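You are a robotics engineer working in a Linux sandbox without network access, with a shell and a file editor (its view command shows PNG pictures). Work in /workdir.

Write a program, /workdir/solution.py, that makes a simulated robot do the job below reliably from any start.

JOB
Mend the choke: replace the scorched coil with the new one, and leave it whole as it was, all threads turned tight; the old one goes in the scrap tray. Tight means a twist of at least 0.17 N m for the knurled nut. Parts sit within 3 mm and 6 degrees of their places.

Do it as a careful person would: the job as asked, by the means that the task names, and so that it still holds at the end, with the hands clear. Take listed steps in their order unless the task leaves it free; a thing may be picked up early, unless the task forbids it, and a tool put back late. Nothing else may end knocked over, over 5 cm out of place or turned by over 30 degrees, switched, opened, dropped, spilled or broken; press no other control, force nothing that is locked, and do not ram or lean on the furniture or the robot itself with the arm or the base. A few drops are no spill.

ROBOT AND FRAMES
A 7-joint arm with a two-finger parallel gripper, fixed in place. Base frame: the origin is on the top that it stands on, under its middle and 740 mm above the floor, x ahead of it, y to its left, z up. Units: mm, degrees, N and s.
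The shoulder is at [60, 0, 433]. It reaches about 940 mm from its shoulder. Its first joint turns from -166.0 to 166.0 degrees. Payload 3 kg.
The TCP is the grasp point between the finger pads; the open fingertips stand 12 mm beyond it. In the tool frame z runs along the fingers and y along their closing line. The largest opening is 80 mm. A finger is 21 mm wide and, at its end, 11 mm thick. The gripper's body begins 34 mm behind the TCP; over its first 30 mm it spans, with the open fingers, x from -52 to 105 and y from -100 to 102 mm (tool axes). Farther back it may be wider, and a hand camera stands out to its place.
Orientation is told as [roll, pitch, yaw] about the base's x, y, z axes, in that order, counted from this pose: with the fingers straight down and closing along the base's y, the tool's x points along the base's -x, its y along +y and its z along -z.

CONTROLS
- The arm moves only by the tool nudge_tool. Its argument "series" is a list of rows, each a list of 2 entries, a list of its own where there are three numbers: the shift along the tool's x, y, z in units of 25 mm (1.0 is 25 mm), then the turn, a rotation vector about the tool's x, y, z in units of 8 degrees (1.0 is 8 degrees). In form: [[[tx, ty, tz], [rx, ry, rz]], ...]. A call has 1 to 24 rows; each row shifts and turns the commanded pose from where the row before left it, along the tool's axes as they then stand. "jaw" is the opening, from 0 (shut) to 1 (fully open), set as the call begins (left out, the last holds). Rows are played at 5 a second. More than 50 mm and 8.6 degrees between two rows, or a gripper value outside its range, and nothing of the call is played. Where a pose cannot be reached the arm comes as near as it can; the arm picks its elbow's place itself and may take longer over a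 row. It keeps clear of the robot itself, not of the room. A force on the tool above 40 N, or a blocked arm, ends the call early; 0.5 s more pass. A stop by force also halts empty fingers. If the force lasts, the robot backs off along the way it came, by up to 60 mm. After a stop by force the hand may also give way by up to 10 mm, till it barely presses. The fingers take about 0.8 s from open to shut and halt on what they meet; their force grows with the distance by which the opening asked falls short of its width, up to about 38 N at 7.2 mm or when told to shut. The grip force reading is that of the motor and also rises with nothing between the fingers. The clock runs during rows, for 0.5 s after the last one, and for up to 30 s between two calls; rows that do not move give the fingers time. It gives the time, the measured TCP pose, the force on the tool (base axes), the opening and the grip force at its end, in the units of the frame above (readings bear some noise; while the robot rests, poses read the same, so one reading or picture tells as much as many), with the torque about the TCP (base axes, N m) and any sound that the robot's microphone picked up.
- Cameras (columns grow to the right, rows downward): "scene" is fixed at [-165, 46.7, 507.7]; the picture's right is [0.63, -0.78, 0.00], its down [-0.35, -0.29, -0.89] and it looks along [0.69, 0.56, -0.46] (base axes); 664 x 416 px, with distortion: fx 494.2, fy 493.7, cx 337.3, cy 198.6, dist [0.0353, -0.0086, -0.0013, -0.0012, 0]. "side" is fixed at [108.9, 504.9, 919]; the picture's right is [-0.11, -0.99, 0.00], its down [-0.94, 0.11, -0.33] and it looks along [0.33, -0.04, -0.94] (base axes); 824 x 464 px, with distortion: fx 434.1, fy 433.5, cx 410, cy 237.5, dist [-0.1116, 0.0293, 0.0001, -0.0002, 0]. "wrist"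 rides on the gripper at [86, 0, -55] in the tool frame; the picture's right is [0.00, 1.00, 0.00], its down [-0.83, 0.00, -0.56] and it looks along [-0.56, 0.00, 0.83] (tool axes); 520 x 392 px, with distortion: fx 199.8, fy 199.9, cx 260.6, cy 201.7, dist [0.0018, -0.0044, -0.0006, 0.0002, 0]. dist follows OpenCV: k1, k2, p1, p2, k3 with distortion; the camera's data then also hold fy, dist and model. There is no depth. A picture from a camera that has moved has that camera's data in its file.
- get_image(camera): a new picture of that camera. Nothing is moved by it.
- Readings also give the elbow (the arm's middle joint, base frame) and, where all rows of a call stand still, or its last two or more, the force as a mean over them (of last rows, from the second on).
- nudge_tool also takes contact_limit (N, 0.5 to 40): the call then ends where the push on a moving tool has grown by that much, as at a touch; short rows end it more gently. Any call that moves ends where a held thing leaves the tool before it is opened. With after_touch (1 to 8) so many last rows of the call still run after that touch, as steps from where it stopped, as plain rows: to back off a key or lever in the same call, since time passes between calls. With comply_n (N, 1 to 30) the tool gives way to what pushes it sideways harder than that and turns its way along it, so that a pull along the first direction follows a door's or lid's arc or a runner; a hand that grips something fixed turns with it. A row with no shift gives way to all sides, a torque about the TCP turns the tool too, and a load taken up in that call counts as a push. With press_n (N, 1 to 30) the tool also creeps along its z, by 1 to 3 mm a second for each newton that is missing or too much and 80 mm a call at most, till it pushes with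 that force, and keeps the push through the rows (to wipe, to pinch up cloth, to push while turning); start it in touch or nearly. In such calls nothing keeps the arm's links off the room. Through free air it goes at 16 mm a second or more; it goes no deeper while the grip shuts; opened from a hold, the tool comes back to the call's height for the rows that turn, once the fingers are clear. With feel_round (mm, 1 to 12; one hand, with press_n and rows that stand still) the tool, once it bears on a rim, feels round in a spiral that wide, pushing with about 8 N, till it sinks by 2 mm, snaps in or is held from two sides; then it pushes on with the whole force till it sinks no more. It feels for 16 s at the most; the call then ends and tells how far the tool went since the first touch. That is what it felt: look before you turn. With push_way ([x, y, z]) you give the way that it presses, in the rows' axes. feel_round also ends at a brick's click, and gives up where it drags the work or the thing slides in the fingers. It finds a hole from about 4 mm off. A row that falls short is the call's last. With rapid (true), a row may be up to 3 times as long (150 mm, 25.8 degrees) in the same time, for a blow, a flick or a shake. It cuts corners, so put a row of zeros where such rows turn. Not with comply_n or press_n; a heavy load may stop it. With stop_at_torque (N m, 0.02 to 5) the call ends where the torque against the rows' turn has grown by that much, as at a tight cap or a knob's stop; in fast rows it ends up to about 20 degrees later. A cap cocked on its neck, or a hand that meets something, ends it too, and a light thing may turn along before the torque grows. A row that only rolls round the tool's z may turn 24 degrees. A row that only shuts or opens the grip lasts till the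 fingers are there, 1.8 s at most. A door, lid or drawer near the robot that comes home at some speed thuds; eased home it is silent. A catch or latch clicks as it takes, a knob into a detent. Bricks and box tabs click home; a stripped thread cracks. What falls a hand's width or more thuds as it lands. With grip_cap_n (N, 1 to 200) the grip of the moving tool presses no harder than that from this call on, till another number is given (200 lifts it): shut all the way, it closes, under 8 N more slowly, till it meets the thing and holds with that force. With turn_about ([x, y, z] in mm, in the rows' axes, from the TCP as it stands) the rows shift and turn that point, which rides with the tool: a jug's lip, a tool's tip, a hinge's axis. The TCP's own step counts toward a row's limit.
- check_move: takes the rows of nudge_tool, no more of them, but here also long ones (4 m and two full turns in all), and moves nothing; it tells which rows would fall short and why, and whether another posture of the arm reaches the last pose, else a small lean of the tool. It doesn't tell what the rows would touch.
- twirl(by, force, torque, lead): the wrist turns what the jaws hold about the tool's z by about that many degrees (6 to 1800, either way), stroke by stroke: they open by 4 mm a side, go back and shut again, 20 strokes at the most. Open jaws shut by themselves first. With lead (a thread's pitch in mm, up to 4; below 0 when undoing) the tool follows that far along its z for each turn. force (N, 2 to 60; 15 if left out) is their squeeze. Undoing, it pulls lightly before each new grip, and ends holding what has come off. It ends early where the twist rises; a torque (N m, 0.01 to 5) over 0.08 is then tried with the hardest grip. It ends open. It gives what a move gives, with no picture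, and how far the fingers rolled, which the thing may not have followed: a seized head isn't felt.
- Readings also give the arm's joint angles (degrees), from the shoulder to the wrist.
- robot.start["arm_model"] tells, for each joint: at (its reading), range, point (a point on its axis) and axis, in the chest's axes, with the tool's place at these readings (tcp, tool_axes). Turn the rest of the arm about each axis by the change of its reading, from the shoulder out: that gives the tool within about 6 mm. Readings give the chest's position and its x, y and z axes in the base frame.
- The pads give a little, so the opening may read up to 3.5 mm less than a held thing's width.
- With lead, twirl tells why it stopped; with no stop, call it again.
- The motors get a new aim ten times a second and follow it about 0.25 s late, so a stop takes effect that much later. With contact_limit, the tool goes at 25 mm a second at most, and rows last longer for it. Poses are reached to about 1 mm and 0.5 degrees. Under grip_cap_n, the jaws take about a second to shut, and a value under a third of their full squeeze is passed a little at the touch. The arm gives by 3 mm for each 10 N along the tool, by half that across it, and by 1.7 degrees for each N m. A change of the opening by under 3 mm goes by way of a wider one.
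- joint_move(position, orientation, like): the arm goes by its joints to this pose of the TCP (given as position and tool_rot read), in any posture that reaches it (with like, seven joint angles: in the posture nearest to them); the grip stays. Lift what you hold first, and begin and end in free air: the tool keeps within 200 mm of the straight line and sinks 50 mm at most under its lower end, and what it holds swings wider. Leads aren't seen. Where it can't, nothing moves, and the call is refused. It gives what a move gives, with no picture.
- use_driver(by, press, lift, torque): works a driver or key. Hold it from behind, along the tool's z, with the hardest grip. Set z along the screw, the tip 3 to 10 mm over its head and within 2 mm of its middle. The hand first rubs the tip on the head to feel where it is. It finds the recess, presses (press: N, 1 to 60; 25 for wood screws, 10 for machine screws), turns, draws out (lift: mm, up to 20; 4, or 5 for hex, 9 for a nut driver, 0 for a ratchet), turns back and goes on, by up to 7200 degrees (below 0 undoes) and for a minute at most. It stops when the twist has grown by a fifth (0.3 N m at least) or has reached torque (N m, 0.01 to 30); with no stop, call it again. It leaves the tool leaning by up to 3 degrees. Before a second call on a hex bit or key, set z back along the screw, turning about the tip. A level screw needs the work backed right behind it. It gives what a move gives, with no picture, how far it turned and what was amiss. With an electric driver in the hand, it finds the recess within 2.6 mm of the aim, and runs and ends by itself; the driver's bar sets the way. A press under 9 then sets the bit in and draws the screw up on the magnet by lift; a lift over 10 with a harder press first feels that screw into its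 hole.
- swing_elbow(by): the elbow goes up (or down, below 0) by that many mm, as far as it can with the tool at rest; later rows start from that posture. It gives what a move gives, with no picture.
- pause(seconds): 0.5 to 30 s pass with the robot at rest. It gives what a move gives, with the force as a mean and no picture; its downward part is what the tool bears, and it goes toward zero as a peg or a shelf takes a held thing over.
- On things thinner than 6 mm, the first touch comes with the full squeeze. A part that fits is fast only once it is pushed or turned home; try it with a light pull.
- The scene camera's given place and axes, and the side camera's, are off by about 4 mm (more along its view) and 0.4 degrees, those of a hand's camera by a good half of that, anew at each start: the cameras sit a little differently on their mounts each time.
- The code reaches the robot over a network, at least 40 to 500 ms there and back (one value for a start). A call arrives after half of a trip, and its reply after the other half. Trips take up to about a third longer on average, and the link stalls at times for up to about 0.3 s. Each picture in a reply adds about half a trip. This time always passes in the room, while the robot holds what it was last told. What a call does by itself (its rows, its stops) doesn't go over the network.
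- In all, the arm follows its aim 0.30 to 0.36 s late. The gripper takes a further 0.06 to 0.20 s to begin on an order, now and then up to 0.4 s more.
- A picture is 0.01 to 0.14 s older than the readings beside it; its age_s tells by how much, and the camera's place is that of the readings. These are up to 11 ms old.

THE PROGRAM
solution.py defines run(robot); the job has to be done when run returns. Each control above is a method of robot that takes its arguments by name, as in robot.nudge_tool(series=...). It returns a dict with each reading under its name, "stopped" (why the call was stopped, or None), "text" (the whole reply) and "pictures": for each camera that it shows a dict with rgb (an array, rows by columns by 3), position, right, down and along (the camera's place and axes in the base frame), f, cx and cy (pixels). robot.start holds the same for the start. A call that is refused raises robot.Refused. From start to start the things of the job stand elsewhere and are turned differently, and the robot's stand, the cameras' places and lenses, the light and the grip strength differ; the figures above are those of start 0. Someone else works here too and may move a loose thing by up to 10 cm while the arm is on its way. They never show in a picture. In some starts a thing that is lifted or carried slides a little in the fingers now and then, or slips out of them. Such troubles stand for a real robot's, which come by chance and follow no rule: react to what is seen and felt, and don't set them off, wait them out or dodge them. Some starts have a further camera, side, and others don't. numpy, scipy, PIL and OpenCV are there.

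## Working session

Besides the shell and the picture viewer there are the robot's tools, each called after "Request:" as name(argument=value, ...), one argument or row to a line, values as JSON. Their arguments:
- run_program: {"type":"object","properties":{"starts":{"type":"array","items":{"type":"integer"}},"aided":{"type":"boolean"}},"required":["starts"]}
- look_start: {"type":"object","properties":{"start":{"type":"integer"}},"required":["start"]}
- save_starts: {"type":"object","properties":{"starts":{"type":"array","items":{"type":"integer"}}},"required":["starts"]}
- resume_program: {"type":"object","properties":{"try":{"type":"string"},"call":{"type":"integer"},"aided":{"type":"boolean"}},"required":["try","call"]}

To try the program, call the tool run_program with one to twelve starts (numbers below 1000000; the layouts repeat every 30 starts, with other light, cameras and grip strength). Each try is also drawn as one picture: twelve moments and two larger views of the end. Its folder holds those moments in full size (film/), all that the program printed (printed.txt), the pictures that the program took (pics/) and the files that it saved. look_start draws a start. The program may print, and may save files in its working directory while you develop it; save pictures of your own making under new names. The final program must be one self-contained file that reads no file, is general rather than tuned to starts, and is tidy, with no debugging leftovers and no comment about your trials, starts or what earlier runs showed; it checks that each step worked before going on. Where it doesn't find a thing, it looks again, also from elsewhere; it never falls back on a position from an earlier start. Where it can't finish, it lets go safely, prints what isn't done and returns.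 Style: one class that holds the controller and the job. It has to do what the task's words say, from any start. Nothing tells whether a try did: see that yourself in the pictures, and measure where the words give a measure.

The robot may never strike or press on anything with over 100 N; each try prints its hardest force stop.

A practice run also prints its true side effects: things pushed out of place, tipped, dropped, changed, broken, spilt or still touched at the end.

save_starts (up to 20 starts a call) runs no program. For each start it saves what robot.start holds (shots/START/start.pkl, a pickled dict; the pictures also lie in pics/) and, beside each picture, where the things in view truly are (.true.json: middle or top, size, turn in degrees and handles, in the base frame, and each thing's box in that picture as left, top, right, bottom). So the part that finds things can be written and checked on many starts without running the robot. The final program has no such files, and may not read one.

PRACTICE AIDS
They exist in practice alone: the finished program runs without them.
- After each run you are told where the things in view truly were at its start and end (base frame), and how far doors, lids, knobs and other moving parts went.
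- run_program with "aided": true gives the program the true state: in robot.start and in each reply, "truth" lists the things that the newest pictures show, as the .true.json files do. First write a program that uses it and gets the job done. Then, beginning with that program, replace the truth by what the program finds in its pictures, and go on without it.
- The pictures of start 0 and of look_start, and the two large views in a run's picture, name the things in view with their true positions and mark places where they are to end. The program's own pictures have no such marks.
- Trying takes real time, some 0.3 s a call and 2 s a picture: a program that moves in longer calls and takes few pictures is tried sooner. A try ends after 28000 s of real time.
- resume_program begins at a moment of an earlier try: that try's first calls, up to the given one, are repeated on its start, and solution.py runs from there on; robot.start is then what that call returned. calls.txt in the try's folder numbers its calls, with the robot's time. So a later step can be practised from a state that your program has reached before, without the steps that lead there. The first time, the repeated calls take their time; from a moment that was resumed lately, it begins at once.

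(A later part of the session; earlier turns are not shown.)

```bash
cd /workdir && ls dev && cat dev/build.sh && wc -l dev/p*.py && cat dev/p1_geom.py
```

```text
base.py
build.sh
ed.py
exp_hand.py
exp_survey.py
lay.py
mont.py
ortho.py
p1_geom.py
p2_parts.py
p3_map.py
p4_job.py
rl.py
s.sh
spy.py
v.sh
vt.py
#!/bin/sh
cd /workdir/dev
if [ "$1" = final ]; then cat p1_geom.py p2_parts.py p3_map.py p4_job.py > ../solution.py
else cat p1_geom.py p2_parts.py p3_map.py p4_job.py spy.py > ../solution.py; fi
python3 -c "import ast;ast.parse(open('../solution.py').read())"
  347 dev/p1_geom.py
   58 dev/p2_parts.py
  112 dev/p3_map.py
  821 dev/p4_job.py
 1338 total
"""Mend the line choke: take it apart, swap the scorched coil for the new one, build it up again.

Lengths are in mm, angles in degrees, forces in N and twists in N m.  A pose is a 4 x 4 matrix
from a thing's own frame (origin in the middle of its foot, x along it, z up) to the base frame.
"""
import re
from types import SimpleNamespace as Record

import cv2
import numpy as np
from scipy.spatial.transform import Rotation

# ------------------------------------------------------------------------------------ geometry

UP = np.array([0.0, 0.0, 1.0])


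def wrap(angle, period=360):
    return (angle + period / 2) % period - period / 2


def ray(angle):
    angle = np.radians(angle)
    return np.stack([np.cos(angle), np.sin(angle), np.zeros_like(angle)], axis=-1)


def at_height(point, height):
    return np.array([point[0], point[1], height], float)


def apart(a, b):
    return float(np.hypot(a[0] - b[0], a[1] - b[1]))


def turn(vector):
    return Rotation.from_rotvec(vector, degrees=True).as_matrix()


def turn_between(axes, other):
    return Rotation.from_matrix(axes.T @ other).as_rotvec(degrees=True)


def frame(position, axes=np.eye(3)):
    pose = np.eye(4)
    pose[:3, :3], pose[:3, 3] = axes, position
    return pose


def upright(position, yaw=0.0):
    return frame(position, turn(UP * yaw))


def nudged(pose, step):
    return pose @ frame(step[:3], turn(step[3:]))


def apply(pose, points):
    return np.asarray(points, float) @ pose[:3, :3].T + pose[:3, 3]


def spot(pose):
    return pose[:3, 3].copy()


def heading(pose):
    return float(np.degrees(np.arctan2(pose[1, 0], pose[0, 0])))


def inverse(pose):
    return frame(-pose[:3, :3].T @ pose[:3, 3], pose[:3, :3].T)


# -------------------------------------------------------------------------------------- shapes

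def line(start, end, spacing=3.0):
    """Samples along an edge, each a point followed by the edge's direction."""
    start, end = np.array(start, float), np.array(end, float)
    length = np.linalg.norm(end - start)
    count = max(1, round(length / spacing))
    points = start + np.outer((np.arange(count) + 0.5) / count, end - start)
    return np.hstack([points, np.tile((end - start) / length, (count, 1))])


def circle(diameter, x, z):
    angles = np.linspace(0, 360, 4 * max(4, round(diameter / 3)), endpoint=False)
    return np.hstack([ray(angles) * diameter / 2 + [x, 0, z], ray(angles + 90)])


def loop(outline, z):
    return np.vstack([line([*a, z], [*b, z]) for a, b in zip(outline, np.roll(outline, -1, 0))])


def rectangle(length, width, corner=0.0):
    """An outline, anticlockwise, with its corners cut off or not."""
    x, y = length / 2, width / 2
    half = [[x, corner - y], [x, y - corner], [x - corner, y], [corner - x, y]]
    half = np.array(half if corner else half[:2])
    return np.vstack([half, -half])


def prism(outline, low, high, edges, round_about=None):
    """A convex solid: the planes that bound it, for hiding things, and its edges."""
    sides = np.roll(outline, -1, 0) - outline
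    normals = np.c_[sides[:, 1], -sides[:, 0]] / np.linalg.norm(sides, axis=1)[:, None]
    planes = np.c_[normals, np.zeros(len(normals)), (normals * outline).sum(1)]
    planes = np.vstack([planes, [0, 0, 1, high], [0, 0, -1, -low]])
    return Record(planes=planes, edges=np.vstack(edges), low=low, high=high, round=round_about)


def block(length, width, low, high, corner=0.0, holes=(0, 0), rim=0):
    outline = rectangle(length, width, corner)
    edges = [loop(outline, high), loop(outline, low)]
    offset, diameter = holes
    if diameter:
        edges += [circle(diameter, x, high) for x in (-offset, offset)]
    if rim:
        edges.append(loop(rectangle(length - 2 * rim, width - 2 * rim, corner), high))
    return prism(outline, low, high, edges)


def drum(diameter, low, high, x=0.0, bore=0.0):
    outline = ray(np.arange(0, 360, 22.5))[:, :2] * diameter / 2 + [x, 0]
    edges = [circle(diameter, x, high), circle(diameter, x, low)]
    if bore:
        edges.append(circle(bore, x, high))
    return prism(outline, low, high, edges, (x, diameter / 2))


def flanks(solid, eye):
    """The two upright lines that bound a round solid as seen from the eye."""
    x, radius = solid.round
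    distance = apart(eye, (x, 0))
    if distance < radius * 1.2:
        return []
    facing = np.degrees(np.arctan2(eye[1], eye[0] - x))
    spread = np.degrees(np.arccos(radius / distance))
    feet = ray(facing + np.array([-spread, spread])) * radius + [x, 0, 0]
    return [line(foot + UP * solid.low, foot + UP * solid.high) for foot in feet]


def hidden(points, eye, body):
    """Which points have a solid of the body between them and the eye, all in the body's frame."""
    result = np.zeros(len(points), bool)
    for pose, solid in body:
        normals = solid.planes[:, :3] @ pose[:3, :3].T
        room = solid.planes[:, 3] - 0.4 - (points - pose[:3, 3]) @ normals.T
        rate = (eye - points) @ normals.T
        reach = room / np.where(np.abs(rate) < 1e-9, 1e-9, rate)
        enter = np.where(rate < 0, reach, 0).max(1)
        leave = np.where(rate >= 0, reach, 1).min(1)
        result |= enter < leave
    return result


def outline_from(body, eye, others=()):
    """The edge samples of a body, a list of (pose, solid), that the eye can see."""
    samples = []
    for pose, solid in body:
        own = [solid.edges] + (flanks(solid, apply(inverse(pose), eye)) if solid.round else [])
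        own = np.vstack(own)
        samples.append(np.hstack([apply(pose, own[:, :3]), own[:, 3:] @ pose[:3, :3].T]))
    samples = np.vstack(samples)
    return samples[~hidden(samples[:, :3], eye, [*body, *others])]


def placed(solids, pose=np.eye(4)):
    return [(pose, solid) for solid in solids]


# ------------------------------------------------------------------------------------ pictures

def view_of(picture):
    axes = np.array([picture["right"], picture["down"], picture["along"]], float).T
    rgb = np.asarray(picture["rgb"], np.float32)
    return Record(
        camera=frame(picture["position"], Rotation.from_matrix(axes).as_matrix()),
        image=cv2.GaussianBlur(rgb, (0, 0), 0.6),
        clear=cv2.erode(np.ones(rgb.shape[:2], np.uint8), np.ones((7, 7), np.uint8),
                        borderValue=0),
        focal=np.array([picture["f"], picture.get("fy", picture["f"])]),
        centre=np.array([picture["cx"], picture["cy"]]),
        dist=list(picture.get("dist", [0, 0, 0, 0])),
    )


def pixels(view, local):
    """Pixels of points in the camera's frame; those behind or far beside it fall outside."""
    depth = np.maximum(local[..., 2], 1e-3)
    x, y = np.clip(local[..., 0] / depth, -1.9, 1.9), np.clip(local[..., 1] / depth, -1.9, 1.9)
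    k1, k2, p1, p2 = view.dist[:4]
    square = x * x + y * y
    gain = np.maximum(1 + k1 * square + k2 * square * square, 0.8)
    bent = np.stack([x * gain + 2 * p1 * x * y + p2 * (square + 2 * x * x),
                     y * gain + 2 * p2 * x * y + p1 * (square + 2 * y * y)], axis=-1)
    return np.where(local[..., 2:] > 1, bent * view.focal + view.centre, -99.0)


def project(view, points):
    return pixels(view, apply(inverse(view.camera), points))


def sample(image, where, blend=cv2.INTER_LINEAR, border=cv2.BORDER_REPLICATE):
    if not where.size:
        return np.zeros(where.shape[:-1] + image.shape[2:], image.dtype)
    grid = np.asarray(where, np.float32).reshape(len(where), -1, 2)
    values = cv2.remap(image, grid, None, blend, borderMode=border)
    return values.reshape(where.shape[:-1] + image.shape[2:])


def in_sight(view, where):
    return sample(view.clear, where, cv2.INTER_NEAREST, cv2.BORDER_CONSTANT) > 0


def mask_hand(view, tool, opening):
    """Blank the fingers and the gripper's body in a picture of the wrist camera."""
    gap = opening / 2
    slabs = [((-12, 12), (gap - 1, gap + 15), (-12, 13)), ((-13, 13), (gap, gap + 31), (-36, -10))]
    for xs, ys, zs in slabs:
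        for side in (-1, 1):
            corners = apply(tool, [(x, side * y, z) for x in xs for y in ys for z in zs])
            hull = cv2.convexHull(project(view, corners).round().astype(np.int32))
            cv2.fillConvexPoly(view.clear, hull, 0)
    view.clear[int(project(view, apply(tool, [(0, 0, -26)]))[0, 1]):] = 0


def edges_across(view, where, across, span):
    """The four plainest edges within span pixels across each expected one: how far off they
    lie, and how plain they are from 0 to 1."""
    steps = np.arange(-span - 1, span + 1.01, 0.5)
    along = across[:, ::-1] * [1, -1]
    track = where[:, None] + steps[:, None] * across[:, None]
    profile = sum(sample(view.image, track + shift * along[:, None], cv2.INTER_CUBIC)
                  for shift in (-1, 0, 1)) / 3
    slope = np.linalg.norm(profile[:, 2:] - profile[:, :-2], axis=2)
    before, middle, after = slope[:, :-2], slope[:, 1:-1], slope[:, 2:]
    contrast = (middle / (profile[:, 2:-2].mean(2) + 25)) ** 2
    plain = np.where((middle >= before) & (middle > after), contrast / (contrast + 0.004), 0)
    between = 0.5 * (after - before) / np.maximum(2 * middle - before - after, 1e-6)
    offset = steps[2:-2] + 0.5 * np.clip(between, -0.5, 0.5)
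    best = np.argsort(-plain, axis=1)[:, :4]
    return np.take_along_axis(offset, best, 1), np.take_along_axis(plain, best, 1)


def edge_terms(view, camera, body, pose, others, span):
    """For each edge sample in sight: four offsets, their plainness, and how a step of the body
    (six numbers) or of the camera (six more) would move the sample across its edge."""
    local = inverse(camera) @ pose
    samples = outline_from(body, spot(inverse(local)), [(inverse(pose) @ p, s) for p, s in others])
    points, seen = samples[:, :3], apply(local, samples[:, :3])
    where = pixels(view, seen)
    along = pixels(view, apply(local, points + 0.1 * samples[:, 3:])) - where
    length = np.linalg.norm(along, axis=1)
    keep = (length > 1e-3) & in_sight(view, where)
    if not keep.any():
        return np.zeros((0, 20))
    points, seen, where = points[keep], seen[keep], where[keep]
    across = along[keep, ::-1] * [1, -1] / length[keep, None]
    pull = np.stack([((pixels(view, seen + 0.01 * axis) - where) * across).sum(1) / 0.01
                     for axis in np.eye(3)], axis=1)
    own = pull @ local[:3, :3]
    return np.hstack([*edges_across(view, where, across, span), own,
                      np.radians(np.cross(points, own)), -pull, -np.radians(np.cross(seen, pull))])


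def fit(views, body, pose, slack, others=(), mount_slack=(0,) * 6, spans=(8, 4, 2.5)):
    """Lay a body's edges on those in the pictures.  slack says how far each of the six parts of
    its pose may give, mount_slack the same for the camera's seat.  The score is the share of
    the edges in sight that were found where they belong."""
    scale = np.array([*slack, *mount_slack], float)
    total = np.zeros(12)
    for span in spans:
        terms = np.vstack([edge_terms(view, nudged(view.camera, total[6:]), body,
                                      nudged(pose, total[:6]), others, span) for view in views])
        if len(terms) < 12:
            return Record(pose=pose, mount=np.zeros(6), score=0.0, count=0)
        offset, plain, effect = terms[:, :4], terms[:, 4:8], terms[:, 8:] * scale
        step = np.zeros(12)
        for blur in np.geomspace(span / 2, max(span / 6, 0.6), 12):
            match = plain * np.exp(-0.5 * ((offset - (effect @ step)[:, None]) / blur) ** 2)
            share = match / (match.sum(1, keepdims=True) + 0.3)
            normal = effect.T @ (effect * share.sum(1, keepdims=True)) + np.eye(12)
            step = np.linalg.solve(normal, effect.T @ (share * offset).sum(1) - total / (scale + 1e-9))
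        total += step * scale
    return Record(pose=nudged(pose, total[:6]), mount=total[6:],
                  score=float(match.max(1).mean()), count=len(terms))


def plan_grid(centre, reach, cell):
    """Points of the table's plane round a centre; rows run along y and columns along x."""
    steps = np.arange(-round(reach / cell), round(reach / cell) + 1) * cell
    x, y = np.meshgrid(centre[0] + steps, centre[1] + steps)
    return np.stack([x, y, np.zeros_like(x)], axis=-1)


def edge_maps(views, grid):
    """For eight directions, how plainly the pictures show such an edge at each grid point."""
    maps = np.zeros((8,) + grid.shape[:2], np.float32)
    looks = np.zeros(grid.shape[:2], np.float32)
    for view in views:
        where = project(view, grid)
        flat, seen = sample(view.image, where), in_sight(view, where)
        level = cv2.blur(flat.mean(2), (3, 3)) + 25
        dx, dy = (cv2.Sobel(flat, cv2.CV_32F, *order, scale=1 / 8) / level[..., None]
                  for order in ((1, 0), (0, 1)))
        xx, xy, yy = (dx * dx).sum(2), (dx * dy).sum(2), (dy * dy).sum(2)
        for index, (c, s, _) in enumerate(ray(np.arange(8) * 22.5 + 90)):
            share = (c * c * xx + 2 * c * s * xy + s * s * yy) / (xx + yy + 0.002)
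            maps[index] += cv2.GaussianBlur(share ** 3, (0, 0), 0.7) * seen
        looks += seen
    return maps / (looks + 0.3)


def candidates(views, body, centre, reach, cell, yaws, count):
    """The poses on the table, within reach of a centre, where the body's top edges show best."""
    samples = outline_from(body, UP * 1e5)
    samples = samples[np.abs(samples[:, 5]) < 0.1]
    heights = samples[:, 2].round()
    levels = [z for z in set(heights) if np.mean(heights == z) > 0.12]
    samples = samples[np.isin(heights, levels)]
    samples = samples[::max(1, len(samples) // 120)]
    rim = int(np.linalg.norm(samples[:, :2], axis=1).max() / cell) + 2
    grid = plan_grid(centre, reach + rim * cell, cell)
    maps = {z: edge_maps(views, grid + UP * z) for z in levels}
    size = len(grid) - 2 * rim
    best, best_yaw = np.zeros((size, size), np.float32), np.zeros((size, size))
    for yaw in yaws:
        shifts = (samples[:, :3] @ turn(UP * yaw).T / cell).round().astype(int) + rim
        ways = np.degrees(np.arctan2(samples[:, 4], samples[:, 3])) + yaw
        score = np.zeros_like(best)
        for (x, y, _), way, z in zip(shifts, ways, samples[:, 2].round()):
            score += maps[z][round(way / 22.5) % 8, y:y + size, x:x + size]
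        best_yaw[score > best] = yaw
        best = np.maximum(best, score)
    poses = []
    for _ in range(count):
        y, x = np.unravel_index(best.argmax(), best.shape)
        poses.append(upright(grid[y + rim, x + rim], best_yaw[y, x]))
        cv2.circle(best, (int(x), int(y)), int(12 / cell), -1, -1)
    return poses


def colour_at(views, points):
    """The middling colour of these points, over the pictures that show them."""
    colours = [sample(v.image, where)[in_sight(v, where)]
               for v in views for where in [project(v, points)]]
    colours = np.vstack(colours)
    return np.median(colours, axis=0) if len(colours) else np.zeros(3)
```

```bash
cd /workdir && cat dev/p2_parts.py dev/p3_map.py
```

```text
# --------------------------------------------------------------------------------------- parts

LEGS = (-60.0, 0.0, 60.0)
STUDS = (-102.0, 102.0)
CORE = [block(240, 84, 0, 8), block(150, 26, 8, 22),
        *(drum(5.5, 8, 113, x) for x in STUDS), *(drum(20, 22, 67, x) for x in LEGS),
        *(drum(4.8, 67, 88, x) for x in (LEGS[0], LEGS[2]))]
TRAY = [block(120, 120, 0, 30, corner=4, rim=5)]
NUT = [drum(24.2, 8, 20, bore=7), drum(14, 0, 8)]
CLAMP = [block(226, 23.8, 0, 10, corner=5, holes=(102, 8))]
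INSULATOR = [block(150, 22, 0, 10, corner=1.5, holes=(60, 7))]
YOKE = [block(150, 26, 0, 14, holes=(60, 7))]
RING = [drum(34, 0, 11, bore=24)]
COIL = [drum(44, 0, 34, bore=23.4)]


def part(name, solids, size, grip, seat, entry, tint):
    """size is length, width and height, grip the TCP's height over the foot, seat the foot's x
    and z in the choke, entry the foot's height as the holes meet their posts, and tint a test of
    the top's red, green and blue.  place is "seat", "bench", "hand", "tray" or "lost"."""
    length, width, height = size
    across = np.linspace(-0.3, 0.3, 15) * length * (length != width)
    face = np.c_[across, np.zeros(15), np.full(15, height)]
    if length == width:
        face += ray(np.arange(15) * 24) * 0.42 * width
    return Record(name=name, solids=solids, length=length, width=width, height=height, grip=grip,
                  round=length == width, seat=np.array([seat[0], 0.0, seat[1]]), entry=entry,
                  tint=tint, face=face, threaded=solids is NUT, off=0.0,
                  place="seat", pose=None, park=None, facing=None)


def nut_on(stud):
    return part("knurled nut", NUT, (24.2, 24.2, 20), 15.5, (stud, 101), 113,
                lambda r, g, b: r > 1.05 * b or r > 225)


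def coil_on(leg, name):
    return part(name, COIL, (44, 44, 34), 36, (leg, 22), 67, lambda r, g, b: r > 1.2 * b)


def ring_on(leg):
    return part("spacer ring", RING, (34, 34, 11), 13.5, (leg, 56), 67, lambda r, g, b: r < 1.4 * b)


def bars():
    """From the top down."""
    return [
        part("clamp bar", CLAMP, (226, 24, 10), 13.5, (0, 91), 113, lambda r, g, b: r < 1.3 * b),
        part("insulating bar", INSULATOR, (150, 22, 10), 13.5, (0, 81), 88,
             lambda r, g, b: r > 1.12 * g),
        part("iron yoke", YOKE, (150, 26, 14), 14, (0, 67), 88, lambda r, g, b: r < 1.12 * g),
    ]


def scrap_tray():
    return part("scrap tray", TRAY, (120, 120.1, 30), 0, (0, 0), 0, lambda r, g, b: r > 1.25 * g)


# ----------------------------------------------------------------------------------- bench map

CELL = 5.0
GRID = plan_grid((0, 0), 1000, CELL)


def cells(points):
    """Column and row in GRID of each point."""
    index = ((np.asarray(points)[..., :2] - GRID[0, 0, :2]) / CELL).round().astype(np.int32)
    return index.clip(0, len(GRID) - 1)


def look_up(plan, points):
    index = cells(points)
    return plan[index[..., 1], index[..., 0]]


def patch(pose, length, width, ahead=0.0):
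    """Points that fill a rectangle in a pose's frame, its middle that far along x."""
    x, y = np.meshgrid(np.linspace(-length / 2, length / 2, int(length / 3) + 2) + ahead,
                       np.linspace(-width / 2, width / 2, int(width / 3) + 2))
    return apply(pose, np.c_[x.ravel(), y.ravel(), np.zeros(x.size)])


def stamp(points):
    plan = np.zeros(GRID.shape[:2], bool)
    index = cells(points)
    plan[index[:, 1], index[:, 0]] = True
    return plan


def room(blocked):
    """How far each cell is from the nearest blocked one."""
    return cv2.distanceTransform((~blocked).astype(np.uint8), cv2.DIST_L2, 5) * CELL


def closed(plan, gap):
    return room(room(plan) > gap) > gap


def ground_in(view, seeds, body):
    """Three masks of a picture: bare bench or floor (wide smooth areas of about the seed points'
    colour), what the known body covers, and sharp edges."""
    covered = np.zeros_like(view.clear)
    for pose, solid in body:
        where = project(view, apply(pose, solid.edges[:, :3]))
        where = where[(where != -99).all(1)]
        if len(where):
            cv2.fillConvexPoly(covered, cv2.convexHull(where.round().astype(np.int32)), 1)
    covered = cv2.dilate(covered, np.ones((9, 9), np.uint8))
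    tone = np.log(view.image + 20)
    fine = cv2.GaussianBlur(tone, (0, 0), 0.7) - cv2.GaussianBlur(tone, (0, 0), 4)
    slope = sum(cv2.Sobel(fine, cv2.CV_32F, *order, scale=1 / 8) ** 2 for order in ((1, 0), (0, 1)))
    slope = np.sqrt(slope.mean(2))
    smooth = cv2.erode(((slope < 0.016) & (view.clear > covered)).astype(np.uint8), np.ones((3, 3)))
    _, labels, stats, _ = cv2.connectedComponentsWithStats(smooth, connectivity=4)
    where = project(view, seeds)
    tones = sample(tone, where)[sample(smooth, where, cv2.INTER_NEAREST, cv2.BORDER_CONSTANT) > 0]
    if len(tones) < 20:
        return None
    bare, off = np.zeros_like(covered), tone - np.median(tones, axis=0)
    for label in 1 + np.flatnonzero(stats[1:, cv2.CC_STAT_AREA] > 800):
        typical = np.median(off[labels == label], axis=0)
        if np.ptp(typical) < 0.16 and -0.4 < typical.mean() < 0.32 - 2 * np.ptp(typical):
            bare[labels == label] = 1
    bare[off.mean(2) < -0.55] = 0
    return cv2.dilate(bare, np.ones((5, 5))), covered, (slope > 0.011).astype(np.uint8)


def inside_rim(rim, inside):
    """The cells on the same side as a point of each long straight line in the rim."""
    result = None
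    for _ in range(3):
        lines = cv2.HoughLines(rim.astype(np.uint8), 1, np.pi / 720, 45)
        if lines is None:
            break
        reach, angle = lines[0, 0]
        side = (GRID - GRID[0, 0]) @ ray(np.degrees(angle)) - reach * CELL
        side *= np.sign(look_up(side, inside))
        rim = rim & (np.abs(side) > 4 * CELL)
        result = side > 0 if result is None else result & (side > 0)
    return result


def map_bench(views, body, footprint, inside):
    """Where the bench can take a part, and where nothing but the known body stands up from it.
    A place in the air is free if a picture shows bare ground, or that body, behind it."""
    distance = room(footprint)
    seeds = GRID[(distance > 10) & (distance < 30)]
    counts = np.zeros(GRID.shape[:2] + (3,))
    through = {40: np.zeros(GRID.shape[:2], bool), 85: np.zeros(GRID.shape[:2], bool)}
    for view in views:
        masks = ground_in(view, seeds, body)
        if masks is None:
            continue
        bare, covered, sharp = masks
        open_to_view = view.clear > covered
        shown = np.dstack([bare, sharp & open_to_view, open_to_view])
        eye = spot(view.camera)
        steep = np.linalg.norm(GRID - at_height(eye, 0), axis=2, keepdims=True) < 1.5 * eye[2]
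        counts += steep * sample(shown, project(view, GRID), cv2.INTER_NEAREST, cv2.BORDER_CONSTANT)
        for height, free in through.items():
            where = project(view, GRID + UP * height)
            free |= sample(bare | covered, where, cv2.INTER_NEAREST, cv2.BORDER_CONSTANT) > 0
    bare, sharp = (counts[..., i] / np.maximum(counts[..., 2], 1) for i in (0, 1))
    bench = closed((bare > 0.45) | (distance < 18), 10)
    within = inside_rim((sharp > 0.55) & (cv2.blur(sharp, (13, 13)) < 0.42) & bench, inside)
    bench &= distance < 70 if within is None else within
    labels = cv2.connectedComponents(bench.astype(np.uint8), connectivity=4)[1]
    return labels == look_up(labels, inside), closed(through[40] & through[85], 10)
```

```bash
cd /workdir && sed -n 1,480p dev/p4_job.py
```

```text
# ----------------------------------------------------------------------------------------- arm

SHOULDER = np.array([60.0, 0.0, 433.0])
FINGERS_DOWN = np.diag([-1.0, 1.0, -1.0])
ROLL_RANGE = (-98, 202)       # the wrist's range of yaw, counted from the hand's bearing
NUT_REACH = (310, 780)        # radii at which the hand can turn a nut with the fingers down
OVER_CHOKE = 128              # what passes over the choke keeps above this
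OVER_ALL = 330                # a height of the TCP that clears everything on the bench
THREAD = 6.0                  # turns, of 1 mm each, from a stud's first thread to the nut's seat
TIGHT = 0.27
MOUNT_SLACK = (2, 2, 3, 0.2, 0.2, 0.2)
STUD_FEET = np.array([[x, 0, 0] for x in STUDS])
ATTEMPTS = [(0, 0, 0), (0, 0, 0), (0, 0, 0.5), (0, 0, -0.5),    # along, across, twist
            (1, 0, 0), (-1, 0, 0), (0, 1, 0), (0, -1, 0)]

Setback = InterruptedError    # an attempt went wrong; look again and retry


def bearing(point):
    point = np.asarray(point)
    return np.degrees(np.arctan2(point[..., 1], point[..., 0] - SHOULDER[0]))


def radius(point):
    point = np.asarray(point)
    return np.hypot(point[..., 0] - SHOULDER[0], point[..., 1])


def around(distance, direction, height):
    return at_height(SHOULDER + ray(direction) * distance, height)


def hand_pose(point, yaw, slant=FINGERS_DOWN):
    """The hand with the axes slant turned by yaw; it leans only if the arm needs that to get there."""
    axes, outward = turn(UP * yaw) @ slant, bearing(point)
    extras = np.arange(-45, 45.1, 0.5)
    leans = np.radians(extras) - np.arcsin(axes[:, 2] @ ray(outward))
    wrist = np.hypot(radius(point) + 207 * np.sin(leans) - 88 * np.cos(leans),
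                     point[2] - SHOULDER[2] + 207 * np.cos(leans) + 88 * np.sin(leans))
    extra = extras[np.argmin(np.abs(extras) + 60 * np.abs(wrist - wrist.clip(225, 710)))]
    return frame(point, turn(ray(outward + 90) * extra) @ axes)


def within_roll(point, yaw):
    """This yaw as the wrist counts it at that point, or None where it is out of its range."""
    low, high = bearing(point) + np.array(ROLL_RANGE)
    yaw = low + (yaw - low) % 360
    return float(yaw) if yaw <= high else None


class ChokeRepair:
    """The controller and the job."""

    def __init__(self, robot):
        self.robot, self.reading = robot, robot.start
        self.aim, self.doubt = self.tool(), 0.1
        self.mount = inverse(self.tool()) @ view_of(robot.start["pictures"]["wrist"]).camera
        self.views = []
        self.choke = self.home = self.bench = self.free = None
        self.held = self.in_hand = None
        self.nuts = [nut_on(x) for x in STUDS]
        self.bars = bars()
        self.rings = [ring_on(x) for x in LEGS]
        self.coils = [coil_on(x, "coil") for x in LEGS]
        self.new_coil, self.tray = coil_on(0, "new coil"), scrap_tray()
        self.new_coil.place = self.tray.place = "lost"
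        self.parts = [*self.nuts, *self.bars, *self.rings, *self.coils, self.new_coil, self.tray]

    # ---------------------------------------------------------------------------------- moving

    def tool(self):
        axes = Rotation.from_euler("xyz", self.reading["tool_rot"], degrees=True).as_matrix()
        return frame(self.reading["position"], axes @ FINGERS_DOWN)

    def slant(self):
        """The hand's axes at yaw 0: those that keep a held part upright."""
        return self.in_hand[:3, :3].T if self.held else FINGERS_DOWN

    def yaw(self):
        """The commanded yaw, counted without jumps over the wrist's whole range."""
        axes = self.aim[:3, :3] @ self.slant().T
        exact = np.degrees(np.arctan2(axes[1, 0] - axes[0, 1], axes[0, 0] + axes[1, 1]))
        rough = bearing(self.reading["position"]) - self.reading["joint angles"][6]
        return float(rough + wrap(exact - rough))

    def pull(self):
        """The upward force on the tool."""
        return self.reading.get("mean force", self.reading["force"])[2]

    def play(self, poses, **options):
        """Take the commanded pose through these poses; False if the arm stopped before the end."""
        for first in range(0, len(poses), 24):
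            batch = poses[first:first + 24]
            steps = [inverse(a) @ b for a, b in zip([self.aim, *batch], batch)]
            rows = [[(spot(step) / 25).round(5).tolist(),
                     (turn_between(np.eye(3), step[:3, :3]) / 8).round(5).tolist()] for step in steps]
            self.reading = self.robot.nudge_tool(series=rows, **options)
            short = re.search(r"out of reach\D*(\d+)", self.reading["text"])
            if self.reading["stopped"] or "press_n" in options:
                self.aim, self.doubt = self.tool(), 4.0
            elif short:
                self.aim, self.doubt = batch[int(short.group(1)) - 1], 4.0
            else:
                self.aim = batch[-1]
                self.doubt += 0.3 * (sum(np.linalg.norm(spot(step)) for step in steps) / 300) ** 2
            self.check_hold()
            if self.reading["stopped"] or short:
                return False
        return True

    def correct_aim(self):
        """Rows are relative, so the commanded pose is reckoned; in free air, draw that reckoning
        toward the measured pose."""
        gain = self.doubt / (self.doubt + 1)
        error = inverse(self.aim) @ self.tool()
        self.aim = nudged(self.aim, gain * np.r_[spot(error), turn_between(np.eye(3), error[:3, :3])])
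        self.doubt *= 1 - gain

    def route(self, start, start_yaw, point, yaw, step):
        """Poses in a straight line, close enough together to be rows."""
        count = max(1, int(np.ceil(np.linalg.norm(point - spot(start)) / step)))
        while True:
            shares = np.arange(1, count + 1) / count
            poses = [hand_pose(spot(start) + share * (point - spot(start)),
                               start_yaw + share * (yaw - start_yaw), self.slant())
                     for share in shares]
            pairs = zip([start, *poses], poses)
            worst = max(np.linalg.norm(turn_between(a[:3, :3], b[:3, :3])) for a, b in pairs)
            if worst < 8.4:
                return poses
            if count > 200:
                raise Setback("the hand is askew")
            count = max(count + 1, int(count * worst / 8.4))

    def move(self, point, yaw=None, step=45, **options):
        yaw = self.yaw() if yaw is None else yaw
        return self.play(self.route(self.aim, self.yaw(), np.asarray(point, float), yaw, step), **options)

    def glide(self, point, yaw=None, step=45, **options):
        """A move through free air."""
        if not self.move(point, yaw, step, **options):
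            raise Setback("the arm was stopped on its way")
        self.correct_aim()

    def rise(self, height, **options):
        if spot(self.aim)[2] < height - 1:
            self.glide(at_height(spot(self.aim), height), step=30 if self.held else 45, **options)

    def roll(self, by, lead=0.0, **options):
        """Turn about the fingers (anticlockwise from above), once they have opened or shut;
        lead is a rise at the end."""
        count = int(np.ceil(abs(by) / 23.9))
        poses = [nudged(self.aim, [0, 0, 0, 0, 0, -by * (i + 1) / count]) for i in range(count)]
        poses = [self.aim] * ("jaw" in options) + poses
        return self.play(poses + [nudged(poses[-1], [0, 0, -lead, 0, 0, 0])] * bool(lead), **options)

    def set_jaw(self, opening):
        self.play([self.aim] * 2, jaw=opening / 80)

    def lower(self, point, careful, force=3.0, fine=2.0):
        """Go down to a point, the last stretch slowly; True if something was touched."""
        yaw, brink = self.yaw(), point + UP * careful
        poses = [self.aim]
        if spot(self.aim)[2] > brink[2] + 1:
            poses += self.route(self.aim, yaw, brink, yaw, 5)
        poses += self.route(poses[-1], yaw, point, yaw, fine)
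        return not self.play(poses[1:], contact_limit=force)

    def swing(self, point, yaw):
        """Go by the joints, high over the bench, into a posture with the elbow upright."""
        pose = hand_pose(point, yaw)
        angles = Rotation.from_matrix(pose[:3, :3] @ FINGERS_DOWN).as_euler("xyz", degrees=True)
        towards = float(bearing(point))
        self.reading = self.robot.joint_move(position=point.tolist(), orientation=angles.tolist(),
                                             like=[towards, -15, 0, 145, 0, 50, towards - yaw])
        self.aim, self.doubt = self.tool(), 1.0

    def travel(self, point, yaw, **options):
        """Up, across and down to a point in free air."""
        here = spot(self.aim)
        if apart(here, point) > 15 or abs(yaw - self.yaw()) > 10:
            height = max(OVER_CHOKE + (self.held.grip if self.held else 17), point[2])
            if self.free is not None:
                way = look_up(room(~self.free), np.linspace(here, point, 30))
                if way.min() < min(way[0], way[-1], 100) - 25:
                    height = max(height, OVER_ALL)
            self.rise(height)
            if not self.held and abs(yaw - self.yaw()) > 45:
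                low, high = bearing(here) + np.array(ROLL_RANGE)
                self.roll(np.clip(yaw, low, high) - self.yaw())
            self.glide(at_height(point, height), yaw, step=35 if self.held else 45, **options)
            if height - point[2] < 1:
                return
        self.glide(point, yaw, step=30, **options)

    def nearest_yaw(self, point, yaws):
        yaws = [yaw for yaw in (within_roll(point, yaw) for yaw in yaws) if yaw is not None]
        return min(yaws, key=lambda yaw: abs(yaw - self.yaw()))

    def check_hold(self):
        part = self.held
        if part and self.reading["opening"] < part.width - 6:
            part.pose = upright(at_height(spot(self.tool()), 0), heading(self.tool()))
            part.place, self.held = "lost", None
            raise Setback(f"the {part.name} slipped out of the fingers")

    # ---------------------------------------------------------------------------------- seeing

    def look(self):
        view = view_of(self.robot.get_image(camera="wrist")["pictures"]["wrist"])
        view.tool = self.tool()
        view.camera = view.tool @ self.mount
        mask_hand(view, view.tool, self.reading["opening"])
        return view

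    def reseat_camera(self, step, views):
        self.mount = nudged(self.mount, step)
        for view in views:
            view.camera = view.tool @ self.mount

    def assembly(self, *without):
        """The core and the parts that are on it, in the choke's frame."""
        seated = [part for part in self.parts
                  if part.place == "seat" and not any(part is other for other in without)]
        return placed(CORE) + [(frame(part.seat), solid) for part in seated for solid in part.solids]

    def scene(self, without=None):
        """Everything whose place is known, in the base frame."""
        body = [(self.choke @ pose, solid) for pose, solid in self.assembly(without)]
        for part in self.parts:
            if part.place in ("bench", "tray") and part is not without:
                body += placed(part.solids, part.pose)
        return body

    def footprints(self, without=None, choke=True):
        areas = [patch(self.choke, 240, 84)] * choke
        areas += [patch(part.pose, part.length, part.width) for part in self.parts
                  if part.place == "bench" and part is not without]
        return stamp(np.vstack(areas))

    def held_body(self, view):
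        return placed(self.held.solids, view.tool @ self.in_hand) if self.held else []

    def search_choke(self, views, centre, reach, mount_slack=(0,) * 6):
        """The best fit of the choke within reach of a point, or None if there is no good one."""
        body = self.assembly()
        poses = candidates(views, body, centre, reach, 3, range(0, 180, 3), 3)
        if self.choke is not None:
            facing = heading(self.choke)
            poses = [self.choke] + [upright(spot(pose), facing + wrap(heading(pose) - facing, 180))
                                    for pose in poses]
        fits = [fit(views, body, pose, (5, 5, 0, 0, 0, 3), self.held_body(views[0]), mount_slack)
                for pose in poses]
        best = max(fits, key=lambda found: found.score + 0.03 * (found is fits[0]))
        return best if best.score > 0.38 and best.count > 250 else None

    def check_choke(self, view):
        """A setback, and a new study, if the picture does not show the choke where it was."""
        found = self.search_choke([view], spot(self.choke), 125)
        if found is None or np.abs(apply(inverse(self.choke) @ found.pose, STUD_FEET) - STUD_FEET).max() > 2.5:
            self.study_choke()
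            raise Setback("the choke was not where it had been")

    def weigh_up(self, part, views, pose, slack):
        """Fit a part; its score is nil unless enough of it shows, and in the right colour."""
        found = fit(views, placed(part.solids), pose, slack, self.scene(part))
        if found.count < 40 or not part.tint(*colour_at(views, apply(found.pose, part.face))):
            found.score = 0.0
        return found

    def see(self, part, views, centre, reach):
        """Find a part that stands on the bench within reach of a point."""
        tray = part is self.tray
        yaws = [0] if part.round else range(0, 90 if tray else 180, 3)
        poses = candidates(views, placed(part.solids), centre, reach, 3 if tray else 2, yaws, 6)
        poses += [part.pose] * (part.place == "bench")
        slack = (6, 6, 0, 0, 0, 0 if part.round else 4)
        taken = room(self.footprints(part)) == 0
        fits = [self.weigh_up(part, views, pose, slack) for pose in poses if not look_up(taken, spot(pose))]
        fits = [found for found in fits if found.score > (0.3 if tray else 0.42)]
        if not fits:
            return False
        best = max(fits, key=lambda found: found.score - 0.0007 * min(apart(spot(found.pose), centre), 150))
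        part.pose, part.place = best.pose, "bench"
        return True

    def see_seated(self, part, view):
        """How the part lies on its seat, as a pose in the seat's frame; None if it is not there."""
        seat = self.choke @ frame(part.seat)
        slack = (2, 2, 2, 0, 0, 0) if part.round else (2, 2, 2, 0, 2, 1)
        found = self.weigh_up(part, [view], seat, slack)
        return inverse(seat) @ found.pose if found.score > 0.35 else None

    def see_held(self, view):
        """Whether the held part shows between the fingers; if it has slid, note how it lies now."""
        part, expected = self.held, view.tool @ self.in_hand
        slack = (4, 0.3, 3, 0, 3, 0) if part.round else (4, 0.3, 3, 0, 3, 0.4)
        found = fit([view], placed(part.solids), expected, slack, spans=(12, 6, 3, 2.5))
        shift = spot(found.pose) - spot(expected)
        sight = spot(expected) - spot(view.camera)
        across = np.linalg.norm(np.cross(shift, sight)) / np.linalg.norm(sight)
        if not part.round or across > 1.2 or np.linalg.norm(shift) > 6:
            self.in_hand = inverse(view.tool) @ found.pose
        return found.score > 0.3

    def hunt(self, part):
        """Look for a part from above where it last was, then from further up and further off."""
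        part.place = "lost"
        last = spot(part.pose)
        stations = [(last, 200, 160), (last, OVER_ALL, 300), (spot(self.choke), OVER_ALL, 350),
                    (around(450, bearing(spot(self.choke)), 0), OVER_ALL + 50, 450)]
        for centre, height, reach in stations:
            point = around(np.clip(radius(centre), 340, 740), bearing(centre), height)
            for yaw in bearing(point) + np.array([0, 180, 90]):
                self.travel(point, yaw, jaw=1)
                view = self.look()
                if part is not self.tray and self.see_seated(part, view) is not None:
                    part.place = "seat"
                    return
                if self.see(part, [view], centre, reach):
                    return
        raise RuntimeError(f"the {part.name} is nowhere to be seen")

    def first_bearing(self):
        """Toward the reddest spot in the first pictures, which is likely to be the tray."""
        redness = np.zeros(GRID.shape[:2], np.float32)
        for picture in self.robot.start["pictures"].values():
            view = view_of(picture)
            r, g, _ = sample(view.image, project(view, GRID + UP * 15), border=cv2.BORDER_CONSTANT).T
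            redness += (r > 1.6 * g + 10).T
        redness = cv2.GaussianBlur(redness, (0, 0), 30 / CELL) * (radius(GRID) < 850)
        return float(bearing(GRID.reshape(-1, 3)[redness.argmax()])) if redness.any() else 0.0

    def survey(self):
        """Look all round from above until the choke, the new coil and the tray are found."""
        self.rise(390)
        first = self.first_bearing()
        for towards in np.clip(first + np.array([0, 50, -50, 100, -100]), -100, 95):
            self.swing(around(410, towards, 390), towards - 90)
            views = [self.look()]
            for _ in range(3):
                self.roll(90)
                views.append(self.look())
            self.views += views
            centre = around(500, towards, 0)
            found = self.choke is None and self.search_choke(views, centre, 400, MOUNT_SLACK)
            if found:
                self.choke = found.pose
                self.reseat_camera(found.mount, self.views)
            if self.choke is not None:
                wanted = [part for part in (self.tray, self.new_coil) if part.place == "lost"]
                if all([self.see(part, views, centre, 450) for part in wanted]):
                    return
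        raise RuntimeError("the choke, the new coil and the tray were not all found")

    def study_choke(self):
        """Look at the choke from above and then from several sides: this places it, and the camera
        on the hand.  Parts that were put back may sit a little off, so they are left out."""
        for side in (0, 180, 90):
            point = at_height(spot(self.choke), OVER_ALL)
            self.travel(point, self.nearest_yaw(point, [self.yaw() + side, self.yaw() + side + 70]))
            overview = self.look()
            found = self.search_choke([overview], spot(self.choke), 200)
            if found:
                break
        else:
            raise Setback("the choke is not where it was")
        self.choke, point = found.pose, at_height(spot(found.pose), 175)
        yaws = [within_roll(point, heading(self.choke) + side) for side in (0, 90, 180, 270)]
        yaws = sorted(yaw for yaw in yaws if yaw is not None)
        views = []
        for yaw in yaws[::1 if self.yaw() < np.mean(yaws) else -1]:
            self.travel(point, yaw)
            views.append(self.look())
        put_back = [part for part in self.parts if part.pose is not None]
        covers = [(self.choke @ frame(part.seat), solid) for part in put_back
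                  if part.place == "seat" for solid in part.solids]
        found = fit(views, self.assembly(*put_back), self.choke, (5, 5, 0, 0, 0, 3), covers,
                    MOUNT_SLACK, spans=(14, 8, 4, 2.5))
        if found.score < 0.42:
            raise Setback("the choke does not look the same from all sides")
        self.choke = found.pose
        self.views += [overview, *views]
        self.reseat_camera(found.mount, self.views)
        return views

    def scorched_leg(self, views):
        """The index of the coil whose winding is darkest."""
        def brightness(coil):
            winding = (ray(np.arange(0, 360, 15))[:, None] * 22 + np.outer([6, 12, 18, 24], UP))
            points = apply(self.choke, winding.reshape(-1, 3) + coil.seat)
            return max(colour_at([view], points[~hidden(points, spot(view.camera), self.scene())])[0]
                       for view in views if abs(wrap(heading(view.tool) - heading(self.choke), 180)) > 45)
        return int(np.argmin([brightness(coil) for coil in self.coils]))

    # -------------------------------------------------------------------------------- planning

    def margins(self, part):
        """A function of points and a yaw: the room that is left round a part lying there, round
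        the open fingers and round the hand."""
        taken = self.footprints(part)
        for other in self.parts:
            pose = other.pose if other.place == "bench" else other.park
            if other is not part and other is not self.tray and pose is not None:
                taken |= stamp(patch(pose, other.length, other.width))
                taken |= stamp(patch(pose, 22, other.width + 30))
        low = np.minimum(room(taken), room(~self.bench) - 12)
        high = room(~self.free | stamp(patch(self.choke, 230, 46)))
        half = (part.length - part.width) / 2
        own = [(low, x, 0, part.width / 2 + 10) for x in np.linspace(-half, half, 9)]
        fingers = [(low, 0, side * (part.width / 2 + 12), 14) for side in (-1, 1)]
        hand = [(high, 0, y, 48) for y in (-68, 0, 68)] + [(high, -85, 0, 34)]

        def margin(points, yaw, circles=("own", "fingers", "hand")):
            groups = {"own": own, "fingers": fingers, "hand": hand}
            return np.min([look_up(plan, points + ray(yaw) * x + ray(yaw + 90) * y) - need
                           for name in circles for plan, x, y, need in groups[name]], axis=0)
        return margin

    def plan_parking(self, part):
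        """A clear spot on the bench near the choke, with a clear way to it."""
        margin, origin = self.margins(part), spot(self.choke)
        points = GRID[::2, ::2][self.bench[::2, ::2]]
        points = points[(radius(points) > 330) & (radius(points) < 750)]
        way = look_up(room(~self.free), np.linspace(origin, points, 12))
        cost = np.linalg.norm(points - origin, axis=1) + 4 * np.maximum(min(way[0, 0], 100) - way.min(0), 0)
        cost += 3 * np.maximum(radius(points) - 660, 0)
        best = (np.inf, None)
        for yaw in range(0, 360, 15):
            left = margin(points, yaw)
            roll = (yaw - bearing(points) - ROLL_RANGE[0] - 15) % 360
            total = cost - 5 * np.minimum(left, 12) - 60 * np.minimum(left, 0)
            total[(roll > np.ptp(ROLL_RANGE) - 30) | (left < -8)] = np.inf
            if len(total) and total.min() < best[0]:
                best = (total.min(), upright(points[total.argmin()], yaw))
        if best[1] is None:
            raise RuntimeError(f"there is no room on the bench for the {part.name}")
        part.park = best[1]

    def nuts_in_reach(self, centres, yaw, spare=0):
        reach = np.array([radius(centres + ray(yaw) * x) for x in STUDS])
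        return (reach.min(0) >= NUT_REACH[0] + spare) & (reach.max(0) <= NUT_REACH[1] - spare)

    def plan_slide(self):
        """The nearest pose of the choke in which both nuts can be turned, with a clear way to it."""
        low, high = room(~self.bench | self.footprints(choke=False)), room(~self.free)
        rim = loop(rectangle(240, 84), 0)[::3, :3]
        origin, facing = spot(self.choke), heading(self.choke)
        least = min(look_up(low, apply(self.choke, rim)).min(), 12)
        best = (np.inf, None)
        for twist in range(-60, 61, 10):
            goals = plan_grid(origin, 160, 8).reshape(-1, 3)
            goals = goals[self.nuts_in_reach(goals, facing + twist, 10)]
            if not len(goals):
                continue
            left = np.array([look_up(low, (origin + share * (goals - origin))[:, None]
                                     + rim @ turn(UP * (facing + share * twist)).T).min(1)
                             for share in (0.25, 0.5, 0.75, 1)])
            headroom = np.min([look_up(high, goals + ray(facing + twist) * x) for x in STUDS], axis=0)
            cost = (np.linalg.norm(goals - origin, axis=1) + 2.5 * abs(twist)
                    + 2 * np.maximum(25 - left[-1], 0) + 4 * np.maximum(60 - headroom, 0))
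            cost[left.min(0) < least] = np.inf
            if cost.min() < best[0]:
                best = (cost.min(), upright(goals[cost.argmin()], facing + twist))
        if best[1] is None:
            raise RuntimeError("there is no room to bring the nuts within reach")
        return best[1]

    # -------------------------------------------------------------------------------- handling

    def slide(self, goal):
        """Slide the whole choke over the bench by its clamp bar, taking some of its weight."""
        shift, twist = spot(goal) - spot(self.choke), wrap(heading(goal) - heading(self.choke), 180)
        ends = [self.choke, upright(spot(goal), heading(self.choke) + twist)]
        grips = {x: [apply(end, [x, 0, 94]) for end in ends] for x in range(-45, 46, 15)}
        along = min(grips, key=lambda x: abs(x) + 10 * sum(
            abs(radius(point) - np.clip(radius(point), 320, 765)) for point in grips[x]))
        start, end = grips[along]
```

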